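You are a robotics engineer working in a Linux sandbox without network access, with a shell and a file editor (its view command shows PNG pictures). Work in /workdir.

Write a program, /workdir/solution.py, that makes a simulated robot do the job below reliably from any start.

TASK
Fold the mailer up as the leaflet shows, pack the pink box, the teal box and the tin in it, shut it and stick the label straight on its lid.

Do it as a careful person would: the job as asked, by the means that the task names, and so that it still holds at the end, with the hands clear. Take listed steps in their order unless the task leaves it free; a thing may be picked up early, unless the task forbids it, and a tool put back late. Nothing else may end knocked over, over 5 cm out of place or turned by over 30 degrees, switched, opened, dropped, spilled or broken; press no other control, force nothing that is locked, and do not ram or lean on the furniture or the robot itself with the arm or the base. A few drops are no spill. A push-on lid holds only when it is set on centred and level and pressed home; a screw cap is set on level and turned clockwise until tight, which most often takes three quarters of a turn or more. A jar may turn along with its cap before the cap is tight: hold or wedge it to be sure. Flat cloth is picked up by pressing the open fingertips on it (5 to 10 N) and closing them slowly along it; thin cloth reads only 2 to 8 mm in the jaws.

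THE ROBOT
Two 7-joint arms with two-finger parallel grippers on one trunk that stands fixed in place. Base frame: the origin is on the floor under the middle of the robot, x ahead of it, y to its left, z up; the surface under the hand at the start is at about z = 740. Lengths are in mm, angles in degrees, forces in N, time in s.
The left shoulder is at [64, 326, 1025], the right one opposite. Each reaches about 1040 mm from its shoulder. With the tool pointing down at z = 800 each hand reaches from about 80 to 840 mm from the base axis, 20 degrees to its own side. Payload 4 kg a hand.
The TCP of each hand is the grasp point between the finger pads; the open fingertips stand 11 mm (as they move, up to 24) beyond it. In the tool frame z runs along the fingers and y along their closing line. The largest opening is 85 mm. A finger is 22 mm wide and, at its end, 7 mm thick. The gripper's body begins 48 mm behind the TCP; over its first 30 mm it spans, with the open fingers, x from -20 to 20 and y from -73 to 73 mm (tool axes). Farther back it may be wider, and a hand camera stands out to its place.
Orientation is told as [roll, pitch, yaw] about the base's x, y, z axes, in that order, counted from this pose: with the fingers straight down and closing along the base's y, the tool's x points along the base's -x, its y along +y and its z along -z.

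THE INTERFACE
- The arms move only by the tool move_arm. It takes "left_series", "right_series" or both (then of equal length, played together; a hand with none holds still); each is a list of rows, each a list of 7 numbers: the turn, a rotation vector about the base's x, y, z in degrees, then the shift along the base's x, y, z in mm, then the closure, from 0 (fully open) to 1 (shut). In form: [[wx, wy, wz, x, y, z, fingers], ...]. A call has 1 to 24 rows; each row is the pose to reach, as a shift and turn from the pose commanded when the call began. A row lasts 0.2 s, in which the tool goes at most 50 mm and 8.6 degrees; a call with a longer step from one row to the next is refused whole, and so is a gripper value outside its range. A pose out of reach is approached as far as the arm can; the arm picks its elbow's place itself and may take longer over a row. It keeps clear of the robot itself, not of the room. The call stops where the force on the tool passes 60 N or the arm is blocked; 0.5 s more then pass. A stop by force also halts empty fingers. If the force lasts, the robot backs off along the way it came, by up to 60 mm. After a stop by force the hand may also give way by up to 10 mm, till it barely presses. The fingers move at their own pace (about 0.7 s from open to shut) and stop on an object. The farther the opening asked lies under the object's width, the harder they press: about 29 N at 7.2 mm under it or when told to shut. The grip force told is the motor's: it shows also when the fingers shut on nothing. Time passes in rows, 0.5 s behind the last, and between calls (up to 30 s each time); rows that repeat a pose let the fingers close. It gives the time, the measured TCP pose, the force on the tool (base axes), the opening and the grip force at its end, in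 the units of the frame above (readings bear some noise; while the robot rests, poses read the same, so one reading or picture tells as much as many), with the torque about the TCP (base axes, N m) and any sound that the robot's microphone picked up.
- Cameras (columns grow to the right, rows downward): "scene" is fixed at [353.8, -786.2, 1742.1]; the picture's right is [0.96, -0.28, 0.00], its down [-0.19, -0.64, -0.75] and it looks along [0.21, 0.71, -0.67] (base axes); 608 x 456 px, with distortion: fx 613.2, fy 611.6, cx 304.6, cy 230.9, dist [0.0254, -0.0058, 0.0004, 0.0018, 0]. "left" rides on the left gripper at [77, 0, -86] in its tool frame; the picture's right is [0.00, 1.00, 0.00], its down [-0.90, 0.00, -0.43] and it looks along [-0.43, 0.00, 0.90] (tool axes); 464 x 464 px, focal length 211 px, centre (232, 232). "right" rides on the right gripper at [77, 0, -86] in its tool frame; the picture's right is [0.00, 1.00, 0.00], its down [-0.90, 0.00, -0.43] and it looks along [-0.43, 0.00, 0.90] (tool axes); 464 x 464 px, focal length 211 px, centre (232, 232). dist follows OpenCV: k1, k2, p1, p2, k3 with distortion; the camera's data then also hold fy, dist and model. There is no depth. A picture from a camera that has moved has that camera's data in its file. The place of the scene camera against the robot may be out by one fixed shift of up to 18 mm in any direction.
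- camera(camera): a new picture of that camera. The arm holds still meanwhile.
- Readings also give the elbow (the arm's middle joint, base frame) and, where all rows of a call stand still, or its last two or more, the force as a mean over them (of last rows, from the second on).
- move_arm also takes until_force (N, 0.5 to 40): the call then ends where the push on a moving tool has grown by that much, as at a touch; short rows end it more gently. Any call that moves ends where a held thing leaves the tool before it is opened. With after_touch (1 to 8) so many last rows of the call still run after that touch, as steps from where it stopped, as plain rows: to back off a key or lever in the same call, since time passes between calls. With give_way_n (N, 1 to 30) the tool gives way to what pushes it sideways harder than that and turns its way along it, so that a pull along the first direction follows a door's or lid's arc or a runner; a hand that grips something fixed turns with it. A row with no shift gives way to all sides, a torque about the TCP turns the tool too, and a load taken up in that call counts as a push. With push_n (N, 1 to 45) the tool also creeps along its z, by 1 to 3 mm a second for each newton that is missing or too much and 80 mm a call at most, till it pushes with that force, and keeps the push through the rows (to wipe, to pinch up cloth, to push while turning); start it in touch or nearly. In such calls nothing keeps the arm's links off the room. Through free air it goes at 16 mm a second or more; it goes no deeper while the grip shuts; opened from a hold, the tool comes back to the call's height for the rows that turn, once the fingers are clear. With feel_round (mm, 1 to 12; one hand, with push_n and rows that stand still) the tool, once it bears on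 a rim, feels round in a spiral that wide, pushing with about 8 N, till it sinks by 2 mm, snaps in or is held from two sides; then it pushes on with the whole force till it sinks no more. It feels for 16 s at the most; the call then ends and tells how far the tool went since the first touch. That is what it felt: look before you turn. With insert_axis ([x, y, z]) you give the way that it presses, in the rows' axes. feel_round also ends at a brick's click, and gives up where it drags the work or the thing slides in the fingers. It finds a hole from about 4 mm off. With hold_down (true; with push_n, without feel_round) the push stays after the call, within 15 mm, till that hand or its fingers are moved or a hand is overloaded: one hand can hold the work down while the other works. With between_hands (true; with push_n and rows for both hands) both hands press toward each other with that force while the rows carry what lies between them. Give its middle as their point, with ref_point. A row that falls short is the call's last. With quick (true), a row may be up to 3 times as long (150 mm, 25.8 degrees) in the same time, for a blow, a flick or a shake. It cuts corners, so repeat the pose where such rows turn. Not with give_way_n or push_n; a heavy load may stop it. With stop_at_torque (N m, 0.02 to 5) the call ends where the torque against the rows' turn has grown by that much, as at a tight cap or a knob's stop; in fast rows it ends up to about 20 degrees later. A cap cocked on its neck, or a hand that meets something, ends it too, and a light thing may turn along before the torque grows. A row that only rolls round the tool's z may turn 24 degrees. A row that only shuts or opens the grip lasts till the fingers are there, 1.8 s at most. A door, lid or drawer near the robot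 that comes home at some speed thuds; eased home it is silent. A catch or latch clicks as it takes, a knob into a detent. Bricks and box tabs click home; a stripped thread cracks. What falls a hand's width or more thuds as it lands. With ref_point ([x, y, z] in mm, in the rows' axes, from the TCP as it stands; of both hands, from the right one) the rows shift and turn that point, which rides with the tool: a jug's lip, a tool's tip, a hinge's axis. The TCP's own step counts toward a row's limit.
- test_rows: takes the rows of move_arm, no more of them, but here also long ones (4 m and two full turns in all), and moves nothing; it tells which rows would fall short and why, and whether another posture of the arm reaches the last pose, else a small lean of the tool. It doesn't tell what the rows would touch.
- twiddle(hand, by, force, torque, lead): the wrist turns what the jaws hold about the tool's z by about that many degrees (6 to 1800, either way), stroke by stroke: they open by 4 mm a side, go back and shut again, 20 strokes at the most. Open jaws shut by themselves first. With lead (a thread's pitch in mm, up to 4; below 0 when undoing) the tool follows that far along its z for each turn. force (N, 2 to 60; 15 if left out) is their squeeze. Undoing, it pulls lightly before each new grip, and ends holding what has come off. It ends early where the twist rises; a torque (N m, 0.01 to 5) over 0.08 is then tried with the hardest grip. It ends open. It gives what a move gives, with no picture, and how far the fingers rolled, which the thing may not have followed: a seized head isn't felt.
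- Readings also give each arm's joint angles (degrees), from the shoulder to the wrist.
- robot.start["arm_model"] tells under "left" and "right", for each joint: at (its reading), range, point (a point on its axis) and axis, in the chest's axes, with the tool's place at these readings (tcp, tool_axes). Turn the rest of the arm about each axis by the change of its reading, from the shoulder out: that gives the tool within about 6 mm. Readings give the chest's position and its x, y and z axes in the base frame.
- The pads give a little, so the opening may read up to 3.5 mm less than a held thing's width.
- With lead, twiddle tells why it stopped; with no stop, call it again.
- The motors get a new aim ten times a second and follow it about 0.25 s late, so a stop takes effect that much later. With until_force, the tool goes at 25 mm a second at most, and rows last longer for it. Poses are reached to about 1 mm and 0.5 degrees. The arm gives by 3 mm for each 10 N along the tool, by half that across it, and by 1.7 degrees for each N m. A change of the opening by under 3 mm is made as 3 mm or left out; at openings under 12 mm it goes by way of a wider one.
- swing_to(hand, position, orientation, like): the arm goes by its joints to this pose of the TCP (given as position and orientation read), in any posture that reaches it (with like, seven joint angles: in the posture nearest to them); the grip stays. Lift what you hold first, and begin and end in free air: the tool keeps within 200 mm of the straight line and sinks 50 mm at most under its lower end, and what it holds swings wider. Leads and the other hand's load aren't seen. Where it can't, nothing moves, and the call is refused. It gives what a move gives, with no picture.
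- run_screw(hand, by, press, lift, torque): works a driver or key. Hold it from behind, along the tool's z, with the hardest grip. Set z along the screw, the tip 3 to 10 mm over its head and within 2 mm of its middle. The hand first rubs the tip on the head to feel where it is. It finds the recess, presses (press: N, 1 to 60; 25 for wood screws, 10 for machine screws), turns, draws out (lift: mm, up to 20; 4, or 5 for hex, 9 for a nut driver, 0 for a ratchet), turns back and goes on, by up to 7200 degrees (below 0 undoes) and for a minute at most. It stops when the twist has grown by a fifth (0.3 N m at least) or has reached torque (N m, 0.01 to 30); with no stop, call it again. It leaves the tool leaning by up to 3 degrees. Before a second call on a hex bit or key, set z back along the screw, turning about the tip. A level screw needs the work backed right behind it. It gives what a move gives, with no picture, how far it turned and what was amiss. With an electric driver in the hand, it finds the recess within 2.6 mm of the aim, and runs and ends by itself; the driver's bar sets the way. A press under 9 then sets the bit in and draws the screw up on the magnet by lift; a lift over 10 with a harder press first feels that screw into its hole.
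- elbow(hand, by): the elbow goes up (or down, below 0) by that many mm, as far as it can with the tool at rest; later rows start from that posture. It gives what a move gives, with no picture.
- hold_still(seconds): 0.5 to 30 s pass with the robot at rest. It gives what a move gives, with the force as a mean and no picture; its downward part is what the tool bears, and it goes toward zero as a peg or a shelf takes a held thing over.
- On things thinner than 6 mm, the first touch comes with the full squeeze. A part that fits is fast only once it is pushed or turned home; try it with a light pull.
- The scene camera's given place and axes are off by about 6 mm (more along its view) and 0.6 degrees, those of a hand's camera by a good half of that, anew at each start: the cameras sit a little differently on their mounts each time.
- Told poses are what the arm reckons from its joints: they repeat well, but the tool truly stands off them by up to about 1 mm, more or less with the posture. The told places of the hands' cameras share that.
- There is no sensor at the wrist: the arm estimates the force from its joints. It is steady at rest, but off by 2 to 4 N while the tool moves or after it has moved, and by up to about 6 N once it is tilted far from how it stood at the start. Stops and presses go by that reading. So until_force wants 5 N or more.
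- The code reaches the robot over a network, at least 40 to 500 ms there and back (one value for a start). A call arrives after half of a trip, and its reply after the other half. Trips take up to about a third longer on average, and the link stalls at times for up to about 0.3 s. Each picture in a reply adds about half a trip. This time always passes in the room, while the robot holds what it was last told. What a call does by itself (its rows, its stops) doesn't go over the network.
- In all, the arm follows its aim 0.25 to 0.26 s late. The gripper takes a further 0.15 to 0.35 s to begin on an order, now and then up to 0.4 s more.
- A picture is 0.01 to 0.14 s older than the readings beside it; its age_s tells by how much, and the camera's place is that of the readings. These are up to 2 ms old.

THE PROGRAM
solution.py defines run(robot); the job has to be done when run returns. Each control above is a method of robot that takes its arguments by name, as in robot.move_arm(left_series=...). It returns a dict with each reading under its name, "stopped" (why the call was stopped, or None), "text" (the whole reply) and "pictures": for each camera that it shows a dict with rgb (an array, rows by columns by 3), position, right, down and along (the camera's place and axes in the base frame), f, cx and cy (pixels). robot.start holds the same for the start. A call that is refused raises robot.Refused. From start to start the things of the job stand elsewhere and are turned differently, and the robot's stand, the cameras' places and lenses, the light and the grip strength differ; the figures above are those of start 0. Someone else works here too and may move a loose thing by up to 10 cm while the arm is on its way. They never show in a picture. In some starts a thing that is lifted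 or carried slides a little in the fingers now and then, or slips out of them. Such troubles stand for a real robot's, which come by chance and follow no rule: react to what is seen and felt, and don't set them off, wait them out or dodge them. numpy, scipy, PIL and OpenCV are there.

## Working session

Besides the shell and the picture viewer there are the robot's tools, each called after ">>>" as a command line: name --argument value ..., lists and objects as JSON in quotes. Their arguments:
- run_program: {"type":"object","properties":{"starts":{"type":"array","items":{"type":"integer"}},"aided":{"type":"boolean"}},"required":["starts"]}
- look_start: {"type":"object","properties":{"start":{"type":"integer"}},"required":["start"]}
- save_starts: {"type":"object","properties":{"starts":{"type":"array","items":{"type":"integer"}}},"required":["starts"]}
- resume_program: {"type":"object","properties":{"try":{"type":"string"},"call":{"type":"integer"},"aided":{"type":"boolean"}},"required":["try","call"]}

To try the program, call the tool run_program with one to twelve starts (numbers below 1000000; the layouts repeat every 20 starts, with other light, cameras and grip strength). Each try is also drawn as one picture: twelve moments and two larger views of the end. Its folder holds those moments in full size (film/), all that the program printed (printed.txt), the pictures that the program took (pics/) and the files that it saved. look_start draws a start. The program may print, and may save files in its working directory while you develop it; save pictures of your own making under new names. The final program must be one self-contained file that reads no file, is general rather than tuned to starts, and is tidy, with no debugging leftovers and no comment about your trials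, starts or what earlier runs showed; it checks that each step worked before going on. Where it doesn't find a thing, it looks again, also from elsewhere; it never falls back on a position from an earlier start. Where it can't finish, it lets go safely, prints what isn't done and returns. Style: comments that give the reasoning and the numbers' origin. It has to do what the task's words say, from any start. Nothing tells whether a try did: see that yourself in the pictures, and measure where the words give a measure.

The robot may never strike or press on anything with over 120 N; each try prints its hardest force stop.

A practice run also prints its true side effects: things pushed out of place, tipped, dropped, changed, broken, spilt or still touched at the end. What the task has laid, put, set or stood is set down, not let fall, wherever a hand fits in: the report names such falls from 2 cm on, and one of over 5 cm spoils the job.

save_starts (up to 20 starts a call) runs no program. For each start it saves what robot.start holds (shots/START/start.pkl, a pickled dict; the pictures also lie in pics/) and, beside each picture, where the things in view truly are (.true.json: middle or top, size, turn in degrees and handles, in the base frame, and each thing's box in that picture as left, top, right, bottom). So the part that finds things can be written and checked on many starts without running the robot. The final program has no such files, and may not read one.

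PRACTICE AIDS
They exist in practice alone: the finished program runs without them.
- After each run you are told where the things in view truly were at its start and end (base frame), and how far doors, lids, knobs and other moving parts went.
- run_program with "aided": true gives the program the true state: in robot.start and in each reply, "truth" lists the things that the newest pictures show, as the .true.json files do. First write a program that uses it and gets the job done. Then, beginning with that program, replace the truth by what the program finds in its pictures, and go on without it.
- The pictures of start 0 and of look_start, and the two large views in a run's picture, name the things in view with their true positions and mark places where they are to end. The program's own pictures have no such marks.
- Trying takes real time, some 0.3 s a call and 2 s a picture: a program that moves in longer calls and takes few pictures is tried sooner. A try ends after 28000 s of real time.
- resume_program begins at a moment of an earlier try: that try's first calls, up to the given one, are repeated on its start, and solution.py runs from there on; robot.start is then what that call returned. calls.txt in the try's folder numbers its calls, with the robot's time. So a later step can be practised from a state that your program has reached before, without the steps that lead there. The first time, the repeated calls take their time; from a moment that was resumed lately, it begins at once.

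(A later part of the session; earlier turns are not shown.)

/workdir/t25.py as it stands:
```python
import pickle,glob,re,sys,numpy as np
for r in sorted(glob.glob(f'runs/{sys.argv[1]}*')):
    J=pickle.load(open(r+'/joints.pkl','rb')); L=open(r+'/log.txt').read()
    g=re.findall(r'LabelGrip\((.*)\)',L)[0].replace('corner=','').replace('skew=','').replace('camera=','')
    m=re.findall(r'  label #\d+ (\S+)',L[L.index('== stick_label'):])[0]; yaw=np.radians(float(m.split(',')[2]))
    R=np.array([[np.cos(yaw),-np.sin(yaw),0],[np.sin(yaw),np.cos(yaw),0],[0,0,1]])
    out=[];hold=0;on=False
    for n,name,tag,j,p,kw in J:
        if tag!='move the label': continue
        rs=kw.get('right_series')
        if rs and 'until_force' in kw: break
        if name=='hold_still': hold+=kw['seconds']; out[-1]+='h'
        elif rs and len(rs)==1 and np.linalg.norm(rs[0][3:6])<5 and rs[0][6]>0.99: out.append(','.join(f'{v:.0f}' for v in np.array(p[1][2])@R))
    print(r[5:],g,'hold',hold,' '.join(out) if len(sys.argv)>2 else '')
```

>>> run_program --starts '[200,201,202,203,204,205,206,207,208,209]'

```text
start 200: the program ran to its end; ended at 1006 s after 377 calls; force stops 1, the hardest at 60 N; side effects: none; picture: runs/085_start200/film.png
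truly, at the start (base frame, mm): mailer middle [606.0, 66.0, 741.0], turned -116.0 degrees; pink box middle [514.0, 333.0, 752.0], turned 168.0 degrees; mailer inside top [609.0, 65.0, 743.0], turned -116.0 degrees; teal box middle [752.0, 320.0, 752.0], turned -117.0 degrees; tin middle [744.0, 431.0, 750.0], turned 116.0 degrees; label middle [670.0, -181.0, 816.0], turned -114.0 degrees; mailer right front ear middle [492.0, -2.0, 741.0], turned to -0.0 degrees (shut 90.0, open 0.0); mailer right inner wall middle [530.0, -89.0, 741.0], turned to 0.0 degrees (shut 90.0, open 0.0); mailer right wall top middle [542.0, -65.0, 741.0], turned to 0.0 degrees (shut 90.0, open 0.0); clear hood middle [583.0, 635.0, 768.0], turned -90.0 degrees; mailer right outer wall middle [554.0, -40.0, 741.0], turned to -0.0 degrees (shut 90.0, open 0.0); mailer left front ear middle [589.0, 198.0, 741.0], turned to -0.0 degrees (shut 90.0, open 0.0); mailer front wall middle [539.0, 98.0, 741.0], turned to 0.0 degrees (shut 90.0, open 0.0); mailer left inner wall middle [681.0, 222.0, 741.0], turned to 0.0 degrees (shut 90.0, open 0.0); mailer left wall top middle [669.0, 198.0, 741.0], turned to 0.0 degrees (shut 90.0, open 0.0); mailer right back ear middle [623.0, -65.0, 741.0], turned to 0.0 degrees (shut 90.0, open 0.0)
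truly, at the end (base frame, mm): mailer middle [556.0, 99.0, 741.0], turned -92.0 degrees; mailer inside top [560.0, 99.0, 743.0], turned -92.0 degrees; label middle [559.0, 80.0, 790.0], turned -92.0 degrees; mailer left wall top middle [559.0, 189.0, 790.0], turned to 91.0 degrees (shut 90.0, open 0.0); mailer left outer wall middle [559.0, 193.0, 766.0], turned to 89.4 degrees (shut 90.0, open 0.0); mailer left inner wall middle [559.0, 186.0, 767.0], turned to 88.1 degrees (shut 90.0, open 0.0); mailer lid middle [556.0, 99.0, 788.0], turned to 91.5 degrees (shut 90.0, open 0.0); mailer front wall middle [506.0, 101.0, 766.0], turned to 89.3 degrees (shut 90.0, open 0.0); mailer tuck flap middle [509.0, 101.0, 765.0], turned to 88.0 degrees (shut 90.0, open 0.0); label feeder middle [719.0, -203.0, 777.0], turned -114.0 degrees; mailer back wall middle [605.0, 98.0, 766.0], turned to 91.3 degrees (shut 90.0, open 0.0); mailer right wall top middle [553.0, 9.0, 791.0], turned to 88.5 degrees (shut 90.0, open 0.0); mailer right inner wall middle [553.0, 13.0, 767.0], turned to 90.7 degrees (shut 90.0, open 0.0)
truly, parts that move: mailer right front ear turns from 90 (shut) to 0 (open) degrees: -0 at the start, -75.1 to 151 on the way, 89.4 at the end; mailer right inner wall turns from 90 (shut) to 0 (open) degrees: 0 at the start, 0 to 109.3 on the way, 90.7 at the end; mailer right wall top turns from 90 (shut) to 0 (open) degrees: 0 at the start, 0 to 98.4 on the way, 88.5 at the end; mailer right outer wall turns from 90 (shut) to 0 (open) degrees: -0 at the start, -0 to 90.5 on the way, 89.4 at the end; mailer left front ear turns from 90 (shut) to 0 (open) degrees: -0 at the start, -75.2 to 143 on the way, 89.4 at the end; mailer front wall turns from 90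 (shut) to 0 (open) degrees: 0 at the start, -0.1 to 159.7 on the way, 89.3 at the end; mailer left inner wall turns from 90 (shut) to 0 (open) degrees: 0 at the start, 0 to 109.3 on the way, 88.1 at the end; mailer left wall top turns from 90 (shut) to 0 (open) degrees: 0 at the start, -0.7 to 96.8 on the way, 91 at the end
While trying to crease the front wall: stopped in row 19 (left hand): the force on the tool passed its limit at 60 N (the readings are from after the stop); the commanded pose is now the measured one
The mailer is folded, packed, shut and labelled.

start 201: the program ran to its end; ended at 936 s after 321 calls; force stops 0; side effects: none; picture: runs/085_start201/film.png
truly, at the start (base frame, mm): mailer middle [535.0, -51.0, 741.0], turned 49.0 degrees; pink box middle [531.0, 247.0, 752.0], turned -129.0 degrees; mailer inside top [532.0, -48.0, 743.0], turned 49.0 degrees; teal box middle [380.0, 207.0, 752.0], turned 8.0 degrees; tin middle [755.0, 283.0, 750.0], turned -36.0 degrees; label middle [570.0, -342.0, 816.0], turned -90.0 degrees; mailer right lid wing middle [489.0, 121.0, 741.0], turned to 0.0 degrees (shut 90.0, open 0.0); mailer left front ear middle [516.0, -182.0, 741.0], turned to -0.0 degrees (shut 90.0, open 0.0); mailer right back ear middle [553.0, 81.0, 741.0], turned to 0.0 degrees (shut 90.0, open 0.0); mailer left wall top middle [439.0, -161.0, 741.0], turned to 0.0 degrees (shut 90.0, open 0.0); mailer left outer wall middle [457.0, -140.0, 741.0], turned to -0.0 degrees (shut 90.0, open 0.0); mailer left inner wall middle [421.0, -181.0, 741.0], turned to 0.0 degrees (shut 90.0, open 0.0); label feeder middle [623.0, -343.0, 777.0], turned -90.0 degrees; mailer tuck flap middle [373.0, 91.0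, 741.0], turned to -0.0 degrees (shut 90.0, open 0.0); mailer front wall middle [590.0, -99.0, 741.0], turned to 0.0 degrees (shut 90.0, open 0.0); mailer lid middle [424.0, 46.0, 741.0], turned to -0.0 degrees (shut 90.0, open 0.0)
truly, at the end (base frame, mm): mailer middle [580.0, 48.0, 741.0], turned -90.0 degrees; mailer inside top [584.0, 48.0, 743.0], turned -90.0 degrees; label middle [582.0, 30.0, 790.0], turned -90.0 degrees; label feeder middle [623.0, -343.0, 777.0], turned -90.0 degrees; clear hood middle [433.0, 585.0, 768.0], turned -90.0 degrees; mailer left wall top middle [580.0, 138.0, 790.0], turned to 93.5 degrees (shut 90.0, open 0.0); mailer left outer wall middle [580.0, 142.0, 766.0], turned to 89.4 degrees (shut 90.0, open 0.0); mailer left inner wall middle [580.0, 134.0, 766.0], turned to 85.6 degrees (shut 90.0, open 0.0); mailer lid middle [581.0, 48.0, 788.0], turned to 91.5 degrees (shut 90.0, open 0.0); mailer right wall top middle [580.0, -42.0, 790.0], turned to 91.6 degrees (shut 90.0, open 0.0); mailer front wall middle [530.0, 48.0, 766.0], turned to 89.2 degrees (shut 90.0, open 0.0); mailer tuck flap middle [533.0, 48.0, 765.0], turned to 88.0 degrees (shut 90.0, open 0.0); mailer right outer wall middle [580.0, -46.0, 766.0], turned to 89.4 degrees (shut 90.0, open 0.0); mailer right inner wall middle [580.0, -38.0, 767.0], turned to 87.6 degrees (shut 90.0, open 0.0); mailer back wall middle [629.0, 48.0, 766.0], turned to 91.3 degrees (shut 90.0, open 0.0)
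truly, parts that move: mailer right lid wing turns from 90 (shut) to 0 (open) degrees: 0 at the start, -0.4 to 172 on the way, 97.4 at the end; mailer left front ear turns from 90 (shut) to 0 (open) degrees: -0 at the start, -76 to 148 on the way, 89.4 at the end; mailer right back ear turns from 90 (shut) to 0 (open) degrees: 0 at the start, -73.6 to 146 on the way, 89.4 at the end; mailer left wall top turns from 90 (shut) to 0 (open) degrees: 0 at the start, -0.7 to 96.3 on the way, 93.5 at the end; mailer left outer wall turns from 90 (shut) to 0 (open) degrees: -0 at the start, -2 to 90.5 on the way, 89.4 at the end; mailer left inner wall turns from 90 (shut) to 0 (open) degrees: 0 at the start, 0 to 109.5 on the way, 85.6 at the end; mailer tuck flap turns from 90 (shut) to 0 (open) degrees: -0 at the start, -0 to 123.9 on the way, 88 at the end; mailer front wall turns from 90 (shut) to 0 (open) degrees: 0 at the start, 0 to 159.9 on the way, 89.2 at the end
The mailer is folded, packed, shut and labelled.

start 202: the program ran to its end; ended at 1046 s after 340 calls; force stops 0; side effects: none; picture: runs/085_start202/film.png
truly, at the start (base frame, mm): mailer middle [622.0, 16.0, 741.0], turned -10.0 degrees; pink box middle [456.0, 276.0, 752.0], turned -67.0 degrees; mailer inside top [623.0, 19.0, 743.0], turned -10.0 degrees; teal box middle [755.0, 316.0, 752.0], turned 1.0 degrees; tin middle [538.0, 311.0, 750.0], turned 107.0 degrees; label middle [543.0, -398.0, 816.0], turned -62.0 degrees; mailer left front ear middle [500.0, -37.0, 741.0], turned to -0.0 degrees (shut 90.0, open 0.0); mailer left wall top middle [478.0, 40.0, 741.0], turned to 0.0 degrees (shut 90.0, open 0.0); mailer left inner wall middle [451.0, 45.0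, 741.0], turned to 0.0 degrees (shut 90.0, open 0.0); mailer left outer wall middle [506.0, 36.0, 741.0], turned to -0.0 degrees (shut 90.0, open 0.0); mailer front wall middle [609.0, -57.0, 741.0], turned to 0.0 degrees (shut 90.0, open 0.0); mailer left lid wing middle [549.0, 178.0, 741.0], turned to 0.0 degrees (shut 90.0, open 0.0); mailer left back ear middle [525.0, 106.0, 741.0], turned to 0.0 degrees (shut 90.0, open 0.0); label feeder middle [590.0, -374.0, 777.0], turned -62.0 degrees; mailer lid middle [647.0, 160.0, 741.0], turned to -0.0 degrees (shut 90.0, open 0.0); mailer right front ear middle [719.0, -75.0, 741.0], turned to -0.0 degrees (shut 90.0, open 0.0)
truly, at the end (base frame, mm): mailer middle [581.0, 39.0, 741.0], turned -87.0 degrees; mailer inside top [585.0, 39.0, 743.0], turned -87.0 degrees; label middle [583.0, 19.0, 790.0], turned -86.0 degrees; label feeder middle [591.0, -374.0, 777.0], turned -62.0 degrees; clear hood middle [533.0, 535.0, 768.0], turned -90.0 degrees; mailer left wall top middle [576.0, 129.0, 790.0], turned to 92.4 degrees (shut 90.0, open 0.0); rose gold name plate middle [683.0, 462.0, 760.0], turned -90.0 degrees; mailer left outer wall middle [576.0, 132.0, 766.0], turned to 89.4 degrees (shut 90.0, open 0.0); mailer left inner wall middle [576.0, 125.0, 767.0], turned to 86.8 degrees (shut 90.0, open 0.0); white gold name plate middle [683.0, 510.0, 760.0], turned -90.0 degrees; slotted strip middle [683.0, 510.0, 747.0], turned -90.0 degrees; yellow gold name plate middle [683.0, 558.0, 760.0], turned -90.0 degrees; mailer right wall top middle [586.0, -52.0, 791.0], turned to 89.1 degrees (shut 90.0, open 0.0); mailer lid middle [581.0, 39.0, 788.0], turned to 91.5 degrees (shut 90.0, open 0.0); mailer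 right outer wall middle [586.0, -55.0, 766.0], turned to 89.4 degrees (shut 90.0, open 0.0); mailer front wall middle [531.0, 36.0, 766.0], turned to 89.2 degrees (shut 90.0, open 0.0)
truly, parts that move: mailer left front ear turns from 90 (shut) to 0 (open) degrees: -0 at the start, -75.9 to 147.1 on the way, 89.4 at the end; mailer left wall top turns from 90 (shut) to 0 (open) degrees: 0 at the start, -0.6 to 98.2 on the way, 92.4 at the end; mailer left inner wall turns from 90 (shut) to 0 (open) degrees: 0 at the start, 0 to 108.8 on the way, 86.8 at the end; mailer left outer wall turns from 90 (shut) to 0 (open) degrees: -0 at the start, -0.4 to 90.5 on the way, 89.4 at the end; mailer front wall turns from 90 (shut) to 0 (open) degrees: 0 at the start, 0 to 159.9 on the way, 89.2 at the end; mailer left lid wing turns from 90 (shut) to 0 (open) degrees: 0 at the start, -0.2 to 172 on the way, 97.3 at the end; mailer left back ear turns from 90 (shut) to 0 (open) degrees: 0 at the start, -75.3 to 145.9 on the way, 89.4 at the end; mailer lid turns from 90 (shut) to 0 (open) degrees: -0 at the start, -1.4 to 91.5 on the way, 91.5 at the end
The mailer is folded, packed, shut and labelled.

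start 203: the program ran to its end; ended at 918 s after 338 calls; force stops 0; side effects: none; picture: runs/085_start203/film.png
truly, at the start (base frame, mm): mailer middle [622.0, -17.0, 741.0], turned -62.0 degrees; pink box middle [637.0, 343.0, 752.0], turned -137.0 degrees; mailer inside top [625.0, -16.0, 743.0], turned -62.0 degrees; teal box middle [595.0, 221.0, 752.0], turned 83.0 degrees; tin middle [772.0, 206.0, 750.0], turned -139.0 degrees; label middle [684.0, -298.0, 816.0], turned -76.0 degrees; mailer front wall middle [557.0, -52.0, 741.0], turned to 0.0 degrees (shut 90.0, open 0.0); mailer right front ear middle [610.0, -150.0, 741.0], turned to -0.0 degrees (shut 90.0, open 0.0); mailer left front ear middle [505.0, 46.0, 741.0], turned to -0.0 degrees (shut 90.0, open 0.0); mailer left inner wall middle [539.0, 135.0, 741.0], turned to 0.0 degrees (shut 90.0, open 0.0); mailer left wall top middle [552.0, 111.0, 741.0], turned to -0.0 degrees (shut 90.0, open 0.0); mailer right outer wall middle [678.0, -121.0, 741.0], turned to -0.0 degrees (shut 90.0, open 0.0); mailer left outer wall middle [566.0, 86.0, 741.0], turned to -0.0 degrees (shut 90.0, open 0.0); mailer right wall top middle [691.0, -146.0, 741.0], turned to 0.0 degrees (shut 90.0, open 0.0); mailer left back ear middle [633.0, 115.0, 741.0], turned to 0.0 degrees (shut 90.0, open 0.0); mailer right inner wall middle [704.0, -170.0, 741.0], turned to 0.0 degrees (shut 90.0, open 0.0)
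truly, at the end (base frame, mm): mailer middle [593.0, 68.0, 741.0], turned -85.0 degrees; mailer inside top [597.0, 68.0, 743.0], turned -85.0 degrees; label middle [600.0, 50.0, 790.0], turned -85.0 degrees; mailer left wall top middle [586.0, 158.0, 791.0], turned to 87.4 degrees (shut 90.0, open 0.0); mailer left outer wall middle [585.0, 161.0, 766.0], turned to 89.4 degrees (shut 90.0, open 0.0); mailer left inner wall middle [586.0, 154.0, 767.0], turned to 91.8 degrees (shut 90.0, open 0.0); label feeder middle [735.0, -285.0, 777.0], turned -76.0 degrees; clear hood middle [633.0, 585.0, 768.0], turned -90.0 degrees; mailer lid middle [593.0, 68.0, 788.0], turned to 91.5 degrees (shut 90.0, open 0.0); mailer front wall middle [543.0, 64.0, 766.0], turned to 89.2 degrees (shut 90.0, open 0.0); mailer tuck flap middle [546.0, 64.0, 765.0], turned to 88.0 degrees (shut 90.0, open 0.0); mailer back wall middle [642.0, 72.0, 766.0], turned to 91.3 degrees (shut 90.0, open 0.0); mailer right wall top middle [600.0, -22.0, 790.0], turned to 91.1 degrees (shut 90.0, open 0.0); rose gold name plate middle [783.0, 512.0, 760.0], turned -90.0 degrees
truly, parts that move: mailer front wall turns from 90 (shut) to 0 (open) degrees: 0 at the start, -1.1 to 159.9 on the way, 89.2 at the end; mailer right front ear turns from 90 (shut) to 0 (open) degrees: -0 at the start, -75.9 to 151.5 on the way, 89.4 at the end; mailer left front ear turns from 90 (shut) to 0 (open) degrees: -0 at the start, -76.1 to 147.6 on the way, 89.4 at the end; mailer left inner wall turns from 90 (shut) to 0 (open) degrees: 0 at the start, 0 to 109.4 on the way, 91.8 at the end; mailer left wall top turns from 90 (shut) to 0 (open) degrees: -0 at the start, -0.5 to 97.9 on the way, 87.4 at the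 end; mailer right outer wall turns from 90 (shut) to 0 (open) degrees: -0 at the start, -0 to 90.5 on the way, 89.4 at the end; mailer left outer wall turns from 90 (shut) to 0 (open) degrees: -0 at the start, -0.8 to 90.5 on the way, 89.4 at the end; mailer right wall top turns from 90 (shut) to 0 (open) degrees: 0 at the start, 0 to 98.5 on the way, 91.1 at the end
The mailer is folded, packed, shut and labelled.

start 204: the program ran to its end; ended at 1029 s after 375 calls; force stops 0; side effects: none; picture: runs/085_start204/film.png
truly, at the start (base frame, mm): mailer middle [565.0, -38.0, 741.0], turned -178.0 degrees; pink box middle [448.0, 281.0, 752.0], turned 91.0 degrees; mailer inside top [565.0, -42.0, 743.0], turned -178.0 degrees; teal box middle [720.0, 140.0, 752.0], turned 52.0 degrees; tin middle [565.0, 289.0, 750.0], turned 179.0 degrees; label middle [569.0, -350.0, 816.0], turned -126.0 degrees; mailer right lid wing middle [470.0, -189.0, 741.0], turned to 0.0 degrees (shut 90.0, open 0.0); mailer lid middle [570.0, -184.0, 741.0], turned to -0.0 degrees (shut 90.0, open 0.0); mailer right back ear middle [456.0, -114.0, 741.0], turned to 0.0 degrees (shut 90.0, open 0.0); mailer back wall middle [567.0, -112.0, 741.0], turned to -0.0 degrees (shut 90.0, open 0.0); mailer tuck flap middle [572.0, -253.0, 741.0], turned to -0.0 degrees (shut 90.0, open 0.0); mailer right outer wall middle [447.0, -42.0, 741.0], turned to -0.0 degrees (shut 90.0, open 0.0); mailer left lid wing middle [669.0, -182.0, 741.0], turned to 0.0 degrees (shut 90.0, open 0.0); mailer front wall middle [562.0, 36.0, 741.0], turned to 0.0 degrees (shut 90.0, open 0.0); mailer right front ear middle [451.0, 31.0, 741.0], turned to -0.0 degrees (shut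 90.0, open 0.0); mailer right wall top middle [419.0, -43.0, 741.0], turned to -0.0 degrees (shut 90.0, open 0.0)
truly, at the end (base frame, mm): mailer middle [564.0, 2.0, 741.0], turned -88.0 degrees; mailer inside top [568.0, 2.0, 743.0], turned -88.0 degrees; label middle [565.0, -16.0, 790.0], turned -87.0 degrees; label feeder middle [613.0, -381.0, 777.0], turned -126.0 degrees; clear hood middle [533.0, 485.0, 768.0], turned -90.0 degrees; rose gold name plate middle [683.0, 412.0, 760.0], turned -90.0 degrees; white gold name plate middle [683.0, 460.0, 760.0], turned -90.0 degrees; slotted strip middle [683.0, 460.0, 747.0], turned -90.0 degrees; mailer left wall top middle [561.0, 92.0, 790.0], turned to 93.6 degrees (shut 90.0, open 0.0); yellow gold name plate middle [683.0, 508.0, 760.0], turned -90.0 degrees; mailer right wall top middle [567.0, -88.0, 790.0], turned to 93.4 degrees (shut 90.0, open 0.0); mailer left outer wall middle [561.0, 95.0, 766.0], turned to 89.4 degrees (shut 90.0, open 0.0); mailer right outer wall middle [567.0, -92.0, 766.0], turned to 89.4 degrees (shut 90.0, open 0.0); mailer left inner wall middle [561.0, 88.0, 766.0], turned to 85.6 degrees (shut 90.0, open 0.0); mailer right inner wall middle [567.0, -84.0, 766.0], turned to 85.7 degrees (shut 90.0, open 0.0); mailer right lid wing middle [567.0, -78.0, 771.0], turned to 96.9 degrees (shut 90.0, open 0.0)
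truly, parts that move: mailer right lid wing turns from 90 (shut) to 0 (open) degrees: 0 at the start, -0.2 to 172 on the way, 96.9 at the end; mailer lid turns from 90 (shut) to 0 (open) degrees: -0 at the start, -1.5 to 91.5 on the way, 91.5 at the end; mailer right back ear turns from 90 (shut) to 0 (open) degrees: 0 at the start, -76.8 to 145.9 on the way, 89.4 at the end; mailer back wall turns from 90 (shut) to 0 (open) degrees: -0 at the start, -0.1 to 162 on the way, 91.3 at the end; mailer tuck flap turns from 90 (shut) to 0 (open) degrees: -0 at the start, -0 to 123.6 on the way, 88 at the end; mailer right outer wall turns from 90 (shut) to 0 (open) degrees: -0 at the start, -0 to 90.5 on the way, 89.4 at the end; mailer left lid wing turns from 90 (shut) to 0 (open) degrees: 0 at the start, -0.3 to 172 on the way, 96.9 at the end; mailer front wall turns from 90 (shut) to 0 (open) degrees: 0 at the start, 0 to 159.9 on the way, 89.3 at the end
The mailer is folded, packed, shut and labelled.

start 205: the program ran to its end; ended at 1050 s after 397 calls; force stops 0; side effects: none; picture: runs/085_start205/film.png
truly, at the start (base frame, mm): mailer middle [597.0, 107.0, 741.0], turned -145.0 degrees; pink box middle [592.0, 330.0, 752.0], turned -145.0 degrees; mailer inside top [599.0, 104.0, 743.0], turned -145.0 degrees; teal box middle [666.0, 384.0, 752.0], turned -28.0 degrees; tin middle [482.0, 245.0, 750.0], turned 82.0 degrees; label middle [528.0, -360.0, 816.0], turned -113.0 degrees; mailer right inner wall middle [456.0, 7.0, 741.0], turned to 0.0 degrees (shut 90.0, open 0.0); clear hood middle [533.0, 535.0, 768.0], turned -90.0 degrees; mailer right wall top middle [478.0, 23.0, 741.0], turned to 0.0 degrees (shut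 90.0, open 0.0); mailer right outer wall middle [501.0, 39.0, 741.0], turned to -0.0 degrees (shut 90.0, open 0.0); mailer right front ear middle [464.0, 102.0, 741.0], turned to -0.0 degrees (shut 90.0, open 0.0); mailer right back ear middle [548.0, -16.0, 741.0], turned to 0.0 degrees (shut 90.0, open 0.0); rose gold name plate middle [683.0, 462.0, 760.0], turned -90.0 degrees; white gold name plate middle [683.0, 510.0, 760.0], turned -90.0 degrees; mailer right lid wing middle [601.0, -71.0, 741.0], turned to 0.0 degrees (shut 90.0, open 0.0); slotted strip middle [683.0, 510.0, 747.0], turned -90.0 degrees
truly, at the end (base frame, mm): mailer middle [581.0, 29.0, 741.0], turned -87.0 degrees; mailer inside top [585.0, 29.0, 743.0], turned -87.0 degrees; label middle [584.0, 11.0, 790.0], turned -86.0 degrees; label feeder middle [577.0, -381.0, 777.0], turned -113.0 degrees; clear hood middle [533.0, 535.0, 768.0], turned -90.0 degrees; mailer left wall top middle [577.0, 119.0, 790.0], turned to 93.7 degrees (shut 90.0, open 0.0); rose gold name plate middle [683.0, 462.0, 760.0], turned -90.0 degrees; mailer left outer wall middle [577.0, 122.0, 766.0], turned to 89.4 degrees (shut 90.0, open 0.0); mailer left inner wall middle [577.0, 115.0, 766.0], turned to 85.5 degrees (shut 90.0, open 0.0); white gold name plate middle [683.0, 510.0, 760.0], turned -90.0 degrees; slotted strip middle [683.0, 510.0, 747.0], turned -90.0 degrees; yellow gold name plate middle [683.0, 558.0, 760.0], turned -90.0 degrees; mailer right wall top middle [586.0, -62.0, 790.0], turned to 93.6 degrees (shut 90.0, open 0.0); mailer right outer wall middle [586.0, -65.0, 766.0], turned to 89.4 degrees (shut 90.0, open 0.0); mailer right inner wall middle [586.0, -58.0, 766.0], turned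 to 85.5 degrees (shut 90.0, open 0.0); mailer right lid wing middle [586.0, -51.0, 771.0], turned to 96.3 degrees (shut 90.0, open 0.0)
truly, parts that move: mailer right inner wall turns from 90 (shut) to 0 (open) degrees: 0 at the start, 0 to 108.4 on the way, 85.5 at the end; mailer right wall top turns from 90 (shut) to 0 (open) degrees: 0 at the start, 0 to 98.4 on the way, 93.6 at the end; mailer right outer wall turns from 90 (shut) to 0 (open) degrees: -0 at the start, -0 to 90.5 on the way, 89.4 at the end; mailer right front ear turns from 90 (shut) to 0 (open) degrees: -0 at the start, -76.8 to 148.8 on the way, 89.4 at the end; mailer right back ear turns from 90 (shut) to 0 (open) degrees: 0 at the start, -75.8 to 147.2 on the way, 89.4 at the end; mailer right lid wing turns from 90 (shut) to 0 (open) degrees: 0 at the start, 0 to 172 on the way, 96.3 at the end; mailer left front ear turns from 90 (shut) to 0 (open) degrees: -0 at the start, -77 to 149.8 on the way, 89.4 at the end; mailer front wall turns from 90 (shut) to 0 (open) degrees: 0 at the start, -0.4 to 160.2 on the way, 89.3 at the end
The mailer is folded, packed, shut and labelled.

start 206: the program ran to its end; ended at 1007 s after 369 calls; force stops 0; side effects: none; picture: runs/085_start206/film.png
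truly, at the start (base frame, mm): mailer middle [663.0, 52.0, 741.0], turned 107.0 degrees; pink box middle [662.0, 356.0, 752.0], turned -25.0 degrees; mailer inside top [659.0, 51.0, 743.0], turned 107.0 degrees; teal box middle [792.0, 213.0, 752.0], turned 173.0 degrees; tin middle [535.0, 251.0, 750.0], turned 46.0 degrees; label middle [730.0, -201.0, 816.0], turned -99.0 degrees; mailer left lid wing middle [551.0, -86.0, 741.0], turned to 0.0 degrees (shut 90.0, open 0.0); clear hood middle [583.0, 585.0, 768.0], turned -90.0 degrees; mailer right inner wall middle [612.0, 217.0, 741.0], turned to 0.0 degrees (shut 90.0, open 0.0); mailer left back ear middle [626.0, -75.0, 741.0], turned to 0.0 degrees (shut 90.0, open 0.0); mailer tuck flap middle [457.0, -11.0, 741.0], turned to -0.0 degrees (shut 90.0, open 0.0); mailer right wall top middle [620.0, 192.0, 741.0], turned to 0.0 degrees (shut 90.0, open 0.0); mailer lid middle [523.0, 9.0, 741.0], turned to -0.0 degrees (shut 90.0, open 0.0); rose gold name plate middle [733.0, 512.0, 760.0], turned -90.0 degrees; mailer right outer wall middle [628.0, 165.0, 741.0], turned to -0.0 degrees (shut 90.0, open 0.0); mailer back wall middle [592.0, 30.0, 741.0], turned to -0.0 degrees (shut 90.0, open 0.0)
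truly, at the end (base frame, mm): mailer middle [580.0, -8.0, 741.0], turned -88.0 degrees; mailer inside top [584.0, -8.0, 743.0], turned -88.0 degrees; label middle [583.0, -27.0, 790.0], turned -88.0 degrees; mailer right wall top middle [584.0, -98.0, 790.0], turned to 93.8 degrees (shut 90.0, open 0.0); mailer left wall top middle [576.0, 82.0, 790.0], turned to 93.6 degrees (shut 90.0, open 0.0); mailer right outer wall middle [584.0, -101.0, 766.0], turned to 89.4 degrees (shut 90.0, open 0.0); mailer right inner wall middle [583.0, -94.0, 766.0], turned to 85.3 degrees (shut 90.0, open 0.0); mailer right lid wing middle [584.0, -87.0, 771.0], turned to 97.4 degrees (shut 90.0, open 0.0); mailer left outer wall middle [576.0, 86.0, 766.0], turned to 89.4 degrees (shut 90.0, open 0.0); mailer left inner wall middle [576.0, 79.0, 766.0], turned to 85.5 degrees (shut 90.0, open 0.0); rose gold name plate middle [733.0, 512.0, 760.0], turned -90.0 degrees; white gold name plate middle [733.0, 560.0, 760.0], turned -90.0 degrees; label feeder middle [782.0, -209.0, 777.0], turned -99.0 degrees; slotted strip middle [733.0, 560.0, 747.0], turned -90.0 degrees; mailer lid middle [580.0, -8.0, 788.0], turned to 91.5 degrees (shut 90.0, open 0.0); mailer front wall middle [530.0, -10.0, 766.0], turned to 89.3 degrees (shut 90.0, open 0.0)
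truly, parts that move: mailer left lid wing turns from 90 (shut) to 0 (open) degrees: 0 at the start, 0 to 172 on the way, 97 at the end; mailer right inner wall turns from 90 (shut) to 0 (open) degrees: 0 at the start, 0 to 108.7 on the way, 85.3 at the end; mailer left back ear turns from 90 (shut) to 0 (open) degrees: 0 at the start, -77.2 to 142.9 on the way, 89.4 at the end; mailer tuck flap turns from 90 (shut) to 0 (open) degrees: -0 at the start, -0 to 119.6 on the way, 88 at the end; mailer right wall top turns from 90 (shut) to 0 (open) degrees: 0 at the start, 0 to 98.5 on the way, 93.8 at the end; mailer lid turns from 90 (shut) to 0 (open) degrees: -0 at the start, -1.2 to 91.5 on the way, 91.5 at the end; mailer right outer wall turns from 90 (shut) to 0 (open) degrees: -0 at the start, -0 to 90.5 on the way, 89.4 at the end; mailer back wall turns from 90 (shut) to 0 (open) degrees: -0 at the start, -0 to 162.1 on the way, 91.3 at the end
The mailer is folded, packed, shut and labelled.

start 207: the program ran to its end; ended at 1120 s after 419 calls; force stops 0; side effects: none; picture: runs/085_start207/film.png
truly, at the start (base frame, mm): mailer middle [628.0, -142.0, 741.0], turned 118.0 degrees; pink box middle [622.0, 131.0, 752.0], turned -48.0 degrees; mailer inside top [625.0, -144.0, 743.0], turned 118.0 degrees; teal box middle [519.0, 204.0, 752.0], turned -46.0 degrees; tin middle [549.0, 332.0, 750.0], turned -123.0 degrees; label middle [682.0, -406.0, 816.0], turned -104.0 degrees; mailer lid middle [499.0, -211.0, 741.0], turned to -0.0 degrees (shut 90.0, open 0.0); mailer back wall middle [563.0, -177.0, 741.0], turned to -0.0 degrees (shut 90.0, open 0.0); mailer tuck flap middle [438.0, -243.0, 741.0], turned to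 -0.0 degrees (shut 90.0, open 0.0); mailer right lid wing middle [451.0, -123.0, 741.0], turned to 0.0 degrees (shut 90.0, open 0.0); mailer left lid wing middle [545.0, -299.0, 741.0], turned to 0.0 degrees (shut 90.0, open 0.0); mailer right back ear middle [512.0, -78.0, 741.0], turned to 0.0 degrees (shut 90.0, open 0.0); mailer left back ear middle [617.0, -274.0, 741.0], turned to 0.0 degrees (shut 90.0, open 0.0); mailer right outer wall middle [573.0, -38.0, 741.0], turned to -0.0 degrees (shut 90.0, open 0.0); mailer left outer wall middle [684.0, -246.0, 741.0], turned to -0.0 degrees (shut 90.0, open 0.0); mailer right wall top middle [560.0, -13.0, 741.0], turned to 0.0 degrees (shut 90.0, open 0.0)
truly, at the end (base frame, mm): mailer middle [582.0, 23.0, 741.0], turned -85.0 degrees; mailer inside top [586.0, 23.0, 743.0], turned -85.0 degrees; label middle [588.0, 4.0, 790.0], turned -84.0 degrees; clear hood middle [583.0, 535.0, 768.0], turned -90.0 degrees; mailer left wall top middle [575.0, 113.0, 790.0], turned to 92.7 degrees (shut 90.0, open 0.0); label feeder middle [734.0, -418.0, 777.0], turned -104.0 degrees; mailer left outer wall middle [575.0, 116.0, 766.0], turned to 89.4 degrees (shut 90.0, open 0.0); mailer left inner wall middle [575.0, 109.0, 766.0], turned to 86.4 degrees (shut 90.0, open 0.0); mailer left lid wing middle [576.0, 102.0, 771.0], turned to 96.5 degrees (shut 90.0, open 0.0); rose gold name plate middle [733.0, 462.0, 760.0], turned -90.0 degrees; mailer right wall top middle [589.0, -67.0, 790.0], turned to 92.5 degrees (shut 90.0, open 0.0); mailer right outer wall middle [590.0, -71.0, 766.0], turned to 89.4 degrees (shut 90.0, open 0.0); mailer right inner wall middle [589.0, -64.0, 766.0], turned to 86.7 degrees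 (shut 90.0, open 0.0); slotted strip middle [733.0, 510.0, 747.0], turned -90.0 degrees; mailer right lid wing middle [589.0, -57.0, 771.0], turned to 96.8 degrees (shut 90.0, open 0.0); mailer lid middle [583.0, 23.0, 788.0], turned to 91.5 degrees (shut 90.0, open 0.0)
truly, parts that move: mailer lid turns from 90 (shut) to 0 (open) degrees: -0 at the start, -1.9 to 91.5 on the way, 91.5 at the end; mailer back wall turns from 90 (shut) to 0 (open) degrees: -0 at the start, -0 to 161.8 on the way, 91.3 at the end; mailer tuck flap turns from 90 (shut) to 0 (open) degrees: -0 at the start, -0 to 118.6 on the way, 88 at the end; mailer right lid wing turns from 90 (shut) to 0 (open) degrees: 0 at the start, -0.5 to 172 on the way, 96.8 at the end; mailer left lid wing turns from 90 (shut) to 0 (open) degrees: 0 at the start, 0 to 172 on the way, 96.5 at the end; mailer right back ear turns from 90 (shut) to 0 (open) degrees: 0 at the start, -76.2 to 145.1 on the way, 89.4 at the end; mailer left back ear turns from 90 (shut) to 0 (open) degrees: 0 at the start, -76.1 to 146.2 on the way, 89.4 at the end; mailer right outer wall turns from 90 (shut) to 0 (open) degrees: -0 at the start, -0 to 90.5 on the way, 89.4 at the end
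The mailer is folded, packed, shut and labelled.

start 208: the program ran to its end; ended at 976 s after 358 calls; force stops 0; side effects: none; picture: runs/085_start208/film.png
truly, at the start (base frame, mm): mailer middle [496.0, -62.0, 741.0], turned 39.0 degrees; pink box middle [512.0, 279.0, 752.0], turned -24.0 degrees; mailer inside top [494.0, -59.0, 743.0], turned 39.0 degrees; teal box middle [751.0, 175.0, 752.0], turned -126.0 degrees; tin middle [521.0, 351.0, 750.0], turned 175.0 degrees; label middle [625.0, -394.0, 816.0], turned -59.0 degrees; mailer left front ear middle [454.0, -188.0, 741.0], turned to -0.0 degrees (shut 90.0, open 0.0); mailer front wall middle [542.0, -120.0, 741.0], turned to 0.0 degrees (shut 90.0, open 0.0); mailer right lid wing middle [482.0, 115.0, 741.0], turned to 0.0 degrees (shut 90.0, open 0.0); mailer left outer wall middle [404.0, -135.0, 741.0], turned to -0.0 degrees (shut 90.0, open 0.0); mailer left wall top middle [382.0, -153.0, 741.0], turned to -0.0 degrees (shut 90.0, open 0.0); mailer left inner wall middle [361.0, -170.0, 741.0], turned to -0.0 degrees (shut 90.0, open 0.0); mailer right back ear middle [538.0, 64.0, 741.0], turned to 0.0 degrees (shut 90.0, open 0.0); mailer tuck flap middle [362.0, 107.0, 741.0], turned to -0.0 degrees (shut 90.0, open 0.0); label feeder middle [670.0, -367.0, 777.0], turned -59.0 degrees; mailer left back ear middle [364.0, -74.0, 741.0], turned to 0.0 degrees (shut 90.0, open 0.0)
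truly, at the end (base frame, mm): mailer middle [581.0, 39.0, 741.0], turned -87.0 degrees; mailer inside top [585.0, 39.0, 743.0], turned -87.0 degrees; label middle [584.0, 18.0, 790.0], turned -88.0 degrees; clear hood middle [483.0, 535.0, 768.0], turned -90.0 degrees; label feeder middle [670.0, -367.0, 777.0], turned -59.0 degrees; rose gold name plate middle [633.0, 462.0, 760.0], turned -90.0 degrees; mailer left wall top middle [576.0, 129.0, 790.0], turned to 93.5 degrees (shut 90.0, open 0.0); white gold name plate middle [633.0, 510.0, 760.0], turned -90.0 degrees; slotted strip middle [633.0, 510.0, 747.0], turned -90.0 degrees; mailer left outer wall middle [575.0, 132.0, 766.0], turned to 89.4 degrees (shut 90.0, open 0.0); mailer left inner wall middle [576.0, 125.0, 766.0], turned to 85.6 degrees (shut 90.0, open 0.0); yellow gold name plate middle [633.0, 558.0, 760.0], turned -90.0 degrees; mailer right wall top middle [586.0, -51.0, 790.0], turned to 93.7 degrees (shut 90.0, open 0.0); mailer lid middle [581.0, 39.0, 788.0], turned to 91.5 degrees (shut 90.0, open 0.0); mailer right outer wall middle [586.0, -55.0, 766.0], turned to 89.4 degrees (shut 90.0, open 0.0); wooden knob middle [638.0, 630.0, 752.0], turned -90.0 degrees
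truly, parts that move: mailer left front ear turns from 90 (shut) to 0 (open) degrees: -0 at the start, -76 to 147.2 on the way, 89.4 at the end; mailer front wall turns from 90 (shut) to 0 (open) degrees: 0 at the start, 0 to 159.9 on the way, 89.2 at the end; mailer right lid wing turns from 90 (shut) to 0 (open) degrees: 0 at the start, -0.3 to 172 on the way, 99.2 at the end; mailer left outer wall turns from 90 (shut) to 0 (open) degrees: -0 at the start, -0.1 to 90.5 on the way, 89.4 at the end; mailer left wall top turns from 90 (shut) to 0 (open) degrees: -0 at the start, -0.7 to 98 on the way, 93.5 at the end; mailer left inner wall turns from 90 (shut) to 0 (open) degrees: -0 at the start, -0 to 109.1 on the way, 85.6 at the end; mailer right back ear turns from 90 (shut) to 0 (open) degrees: 0 at the start, -77.5 to 147 on the way, 89.4 at the end; mailer tuck flap turns from 90 (shut) to 0 (open) degrees: -0 at the start, -0 to 116.6 on the way, 88 at the end
The mailer is folded, packed, shut and labelled.

start 209: the program ran to its end; ended at 930 s after 356 calls; force stops 0; side effects: none; picture: runs/085_start209/film.png
truly, at the start (base frame, mm): mailer middle [627.0, -57.0, 741.0], turned -85.0 degrees; pink box middle [533.0, 268.0, 752.0], turned 130.0 degrees; mailer inside top [631.0, -57.0, 743.0], turned -85.0 degrees; teal box middle [754.0, 178.0, 752.0], turned -117.0 degrees; tin middle [618.0, 244.0, 750.0], turned -143.0 degrees; label middle [741.0, -336.0, 816.0], turned -104.0 degrees; mailer left inner wall middle [611.0, 115.0, 741.0], turned to 0.0 degrees (shut 90.0, open 0.0); mailer left wall top middle [614.0, 88.0, 741.0], turned to 0.0 degrees (shut 90.0, open 0.0); mailer left front ear middle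 [544.0, 47.0, 741.0], turned to -0.0 degrees (shut 90.0, open 0.0); mailer left outer wall middle [616.0, 60.0, 741.0], turned to -0.0 degrees (shut 90.0, open 0.0); mailer right front ear middle [564.0, -175.0, 741.0], turned to -0.0 degrees (shut 90.0, open 0.0); mailer right wall top middle [640.0, -203.0, 741.0], turned to 0.0 degrees (shut 90.0, open 0.0); mailer right inner wall middle [642.0, -230.0, 741.0], turned to 0.0 degrees (shut 90.0, open 0.0); mailer right outer wall middle [637.0, -175.0, 741.0], turned to -0.0 degrees (shut 90.0, open 0.0); mailer left back ear middle [689.0, 60.0, 741.0], turned to 0.0 degrees (shut 90.0, open 0.0); mailer front wall middle [553.0, -64.0, 741.0], turned to 0.0 degrees (shut 90.0, open 0.0)
truly, at the end (base frame, mm): mailer middle [582.0, 30.0, 741.0], turned -86.0 degrees; mailer inside top [586.0, 31.0, 743.0], turned -86.0 degrees; label middle [587.0, 13.0, 790.0], turned -85.0 degrees; clear hood middle [583.0, 535.0, 768.0], turned -90.0 degrees; mailer left wall top middle [575.0, 120.0, 790.0], turned to 92.7 degrees (shut 90.0, open 0.0); mailer left outer wall middle [574.0, 124.0, 766.0], turned to 89.4 degrees (shut 90.0, open 0.0); mailer left inner wall middle [575.0, 116.0, 766.0], turned to 86.5 degrees (shut 90.0, open 0.0); rose gold name plate middle [733.0, 462.0, 760.0], turned -90.0 degrees; mailer right wall top middle [589.0, -60.0, 790.0], turned to 93.0 degrees (shut 90.0, open 0.0); white gold name plate middle [733.0, 510.0, 760.0], turned -90.0 degrees; label feeder middle [792.0, -348.0, 777.0], turned -104.0 degrees; mailer right outer wall middle [589.0, -63.0, 766.0], turned to 89.4 degrees (shut 90.0, open 0.0); slotted strip middle [733.0, 510.0, 747.0], turned -90.0 degrees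; mailer right inner wall middle [588.0, -56.0, 766.0], turned to 86.2 degrees (shut 90.0, open 0.0); mailer right lid wing middle [588.0, -49.0, 771.0], turned to 97.0 degrees (shut 90.0, open 0.0); mailer lid middle [582.0, 30.0, 788.0], turned to 91.5 degrees (shut 90.0, open 0.0)
truly, parts that move: mailer left inner wall turns from 90 (shut) to 0 (open) degrees: 0 at the start, 0 to 109.2 on the way, 86.5 at the end; mailer left wall top turns from 90 (shut) to 0 (open) degrees: 0 at the start, -0.7 to 98.1 on the way, 92.7 at the end; mailer left front ear turns from 90 (shut) to 0 (open) degrees: -0 at the start, -76.9 to 148.1 on the way, 89.4 at the end; mailer left outer wall turns from 90 (shut) to 0 (open) degrees: -0 at the start, -1.7 to 90.5 on the way, 89.4 at the end; mailer right front ear turns from 90 (shut) to 0 (open) degrees: -0 at the start, -76.7 to 148.7 on the way, 89.4 at the end; mailer right wall top turns from 90 (shut) to 0 (open) degrees: 0 at the start, 0 to 98.4 on the way, 93 at the end; mailer right inner wall turns from 90 (shut) to 0 (open) degrees: 0 at the start, 0 to 109.2 on the way, 86.2 at the end; mailer right outer wall turns from 90 (shut) to 0 (open) degrees: -0 at the start, -0 to 90.5 on the way, 89.4 at the end
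While trying to move the pink box aside: the left hand missed the pink box (its jaws read 0.0 mm)
The mailer is folded, packed, shut and labelled.
```

```bash
cd /workdir; python3 sm.py 085; python3 t25.py 085; sed -n 1,200p runs/085_start200/log.txt | grep -n -B14 -A14 "60 N" | cut -c1-200 | head -60
```

```text
[085_start200] DONE ['end 377 1006.1'] minq=0.64 maxerr=0 sw=18 clicks=2 [' on lid 558,82,-93 ( ([18.5, 1.8, 0. ]),  (-1.1))']
    ear left (-1,1,1) 6/6 | ear left (-1,-1,1) 2/2 | stop #115 stopped in row 19 (left hand): the force on the tool passed its limit at 60 N (the readings are from after the stop); the commanded pose is  | !! While trying to crease the front wall: stopped in row 19 (left hand): the force on the tool passed its limit at 60 N (the readings are from after t | AGAIN crease the front wall #124 | stop #283 stopped in row 3 (left hand): the held thing left the tool; the commanded pose is now the measured one [] | stop #297 stopped in row 3 (left hand): the held thing left the tool; the commanded pose is now the measured one [] | label grip right (corner=1, 15, 1) | in hand [-1.2 -1.2  0. ] -0.6 0.84 None
[085_start201] DONE ['end 321 936.4'] minq=0.61 maxerr=0 sw=12 clicks=2 [' on lid 582,30,-90 ( ([19.2, 0.4, 0. ]),  (-0.4))']
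    ear right (-1,1,1) 34/34 | ear left (-1,-1,1) 7/7 | look #154 t=476 q=0.61 571,50,-89  low=93 lwt=90 liw=90 | stop #260 stopped in row 3 (left hand): the held thing left the tool; the commanded pose is now the measured one [] | stop #274 stopped in row 3 (left hand): the held thing left the tool; the commanded pose is now the measured one [] | label grip right (corner=-1, 30, -1) | in hand [-0.9 -0.4  0. ] 0.3 0.88 None
[085_start202] DONE ['end 340 1045.8'] minq=0.63 maxerr=0 sw=16 clicks=2 [' on lid 582,22,-87 ( ([17.2, 0.1, 0. ]),  (-0.5))']
    ear left (-1,1,1) 17/17 | ear left (-1,-1,1) 4/4 | stop #265 stopped in row 2 (left hand): the held thing left the tool; the commanded pose is now the measured one [] | stop #279 stopped in row 3 (left hand): the held thing left the tool; the commanded pose is now the measured one [] | label grip right (corner=1, 0, 1) | in hand [-1.9 -2.1  0. ] -0.7 0.85 None
[085_start203] DONE ['end 338 917.8'] minq=0.66 maxerr=0 sw=14 clicks=2 [' on lid 597,49,-85 ( ([20. , 1.3, 0. ]),  (0.8))']
    ear left (-1,1,1) 6/6 | ear left (-1,-1,1) 2/2 | stop #269 stopped in row 3 (left hand): the held thing left the tool; the commanded pose is now the measured one [] | stop #283 stopped in row 3 (left hand): the held thing left the tool; the commanded pose is now the measured one [] | label grip right (corner=-1, 30, 1) | in hand [-0.4  3.1  0. ] 0.1 0.87 None
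[085_start204] DONE ['end 375 1028.5'] minq=0.62 maxerr=0 sw=19 clicks=2 [' on lid 564,-15,-87 ( ([18.8, -1.4, 0. ]),  (0.9))']
    ear right (-1,1,1) 18/18 | ear left (-1,-1,1) 5/5 | look #168 t=473 q=0.62 555,2,-86  low=93 lwt=90 liw=90 | stop #280 stopped in row 3 (left hand): the held thing left the tool; the commanded pose is now the measured one [] | stop #294 stopped in row 3 (left hand): the held thing left the tool; the commanded pose is now the measured one [] | label grip right (corner=-1, 15, 1) | in hand [ 0.8 -2.9  0. ] -0.5 0.85 None
[085_start205] DONE ['end 397 1050.1'] minq=0.71 maxerr=0 sw=13 clicks=2 [' on lid 583,11,-87 ( ([20.2, -1. , 0. ]),  (-0.2))']
    ear left (-1,-1,1) 11/11 | ear left (-1,-1,1) 4/4 | stop #261 stopped in row 3 (left hand): the held thing left the tool; the commanded pose is now the measured one [] | stop #275 stopped in row 3 (left hand): the held thing left the tool; the commanded pose is now the measured one [] | label grip right (corner=-1, 15, -1) | in hand [-2.7 -4.5  0. ] 1.9 0.85 None
[085_start206] DONE ['end 369 1006.5'] minq=0.77 maxerr=0 sw=17 clicks=2 [' on lid 581,-26,-89 ( ([20.8, -0.2, 0. ]),  (-0.7))']
    ear left (1,1,1) 33/33 | ear left (-1,-1,1) 4/4 | stop #271 stopped in row 3 (left hand): the held thing left the tool; the commanded pose is now the measured one [] | stop #285 stopped in row 3 (left hand): the held thing left the tool; the commanded pose is now the measured one [] | label grip right (corner=-1, 15, 1) | in hand [ 1.5 -0.1  0. ] 1.3 0.87 None
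[085_start207] DONE ['end 419 1119.6'] minq=0.79 maxerr=0 sw=13 clicks=2 [' on lid 586,4,-84 ( ([20. , 1.3, 0. ]),  (1.3))']
    ear left (1,1,1) 31/31 | ear left (-1,-1,1) 4/4 | stop #273 stopped in row 3 (left hand): the held thing left the tool; the commanded pose is now the measured one [] | stop #287 stopped in row 3 (left hand): the held thing left the tool; the commanded pose is now the measured one [] | label grip right (corner=-1, 15, 1) | in hand [-2.2  0.9  0. ] 3.4 0.87 None
[085_start208] DONE ['end 358 975.6'] minq=0.64 maxerr=0 sw=19 clicks=2 [' on lid 582,21,-88 ( ([19. , -0.4, 0. ]),  (-1.6))']
    ear right (-1,-1,1) 26/26 | ear left (-1,-1,1) 4/4 | stop #258 stopped in row 6 (right hand): the held thing left the tool; the commanded pose is now the measured one [] | stop #273 stopped in row 3 (left hand): the held thing left the tool; the commanded pose is now the measured one [] | stop #287 stopped in row 3 (left hand): the held thing left the tool; the commanded pose is now the measured one [] | label grip right (corner=1, 0, 1) | in hand [-2.1 -0.1  0. ] -2.1 0.86 None
[085_start209] DONE ['end 356 929.6'] minq=0.73 maxerr=0 sw=17 clicks=2 [' on lid 586,14,-85 ( ([18.6, 1.9, 0. ]),  (0.0))']
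    !! While trying to move the pink box aside: the left hand missed the pink box (its jaws read 0.0 mm) | ear left (-1,1,1) 8/8 | ear left (-1,-1,1) 4/4 | stop #285 stopped in row 3 (left hand): the held thing left the tool; the commanded pose is now the measured one [] | stop #299 stopped in row 3 (left hand): the held thing left the tool; the commanded pose is now the measured one [] | label grip right (corner=-1, 15, 1) | in hand [-0.8  2.3  0. ] -0.5 0.86 None
085_start200 1, 15, 1 hold 52 
085_start201 -1, 30, -1 hold 0 
085_start202 1, 0, 1 hold 24 
085_start203 -1, 30, 1 hold 8 
085_start204 -1, 15, 1 hold 64 
085_start205 -1, 15, -1 hold 164 
085_start206 -1, 15, 1 hold 72 
085_start207 -1, 15, 1 hold 180 
085_start208 1, 0, 1 hold 44 
085_start209 -1, 15, 1 hold 12 
32-crease the back wall #69
33-  look #81 t=225 q=0.66 516,101,-93  bw=96 lbe=-39 rbe=-39
34-== raise_front_wall () #81 t=225
35-  goal [545. 100.]
36-   swing right #83
37-  ear left (-1, -1, 1) 2 of 2
38-drag the mailer #84
39-   grip the ear 3.2
40-  look #98 t=270 q=0.64 549,101,-88  lfe=43
41-bend the front wall up #98
42-   swing left #102
43-   grip the ear 3.2
44-  look #111 t=314 q=0.95 548,103,-88  fw=64 lfe=11
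45-crease the front wall #111
46:   stop #115 stopped in row 19 (left hand): the force on the tool passed its limit at 60 N (the readings are from after the stop); the commanded pose is now the measured one []
47:!! While trying to crease the front wall: stopped in row 19 (left hand): the force on the tool passed its limit at 60 N (the readings are from after the stop); the commanded pose is now the measure
48-  look #124 t=342 q=0.75 595,114,-75  fw=66 lfe=12 rfe=-0
49-crease the front wall #124
50-  look #135 t=372 q=0.86 597,115,-74  fw=96 lfe=-42 rfe=-41
51-== close_side (-1,) #135 t=372
52-put the box back #135
53-   grip the front wall 2.8
54-  look #142 t=387 q=0.80 546,99,-91 
55-hold the front wall #142
56-   grip the front wall 2.8
57-fold the ears in #144
58-   swing left #146
59-  look #156 t=433 q=0.71 545,99,-91  lfe=83 lbe=84
60-lift the side flap #156
61-  look #163 t=450 q=0.73 545,98,-91  low=34
```

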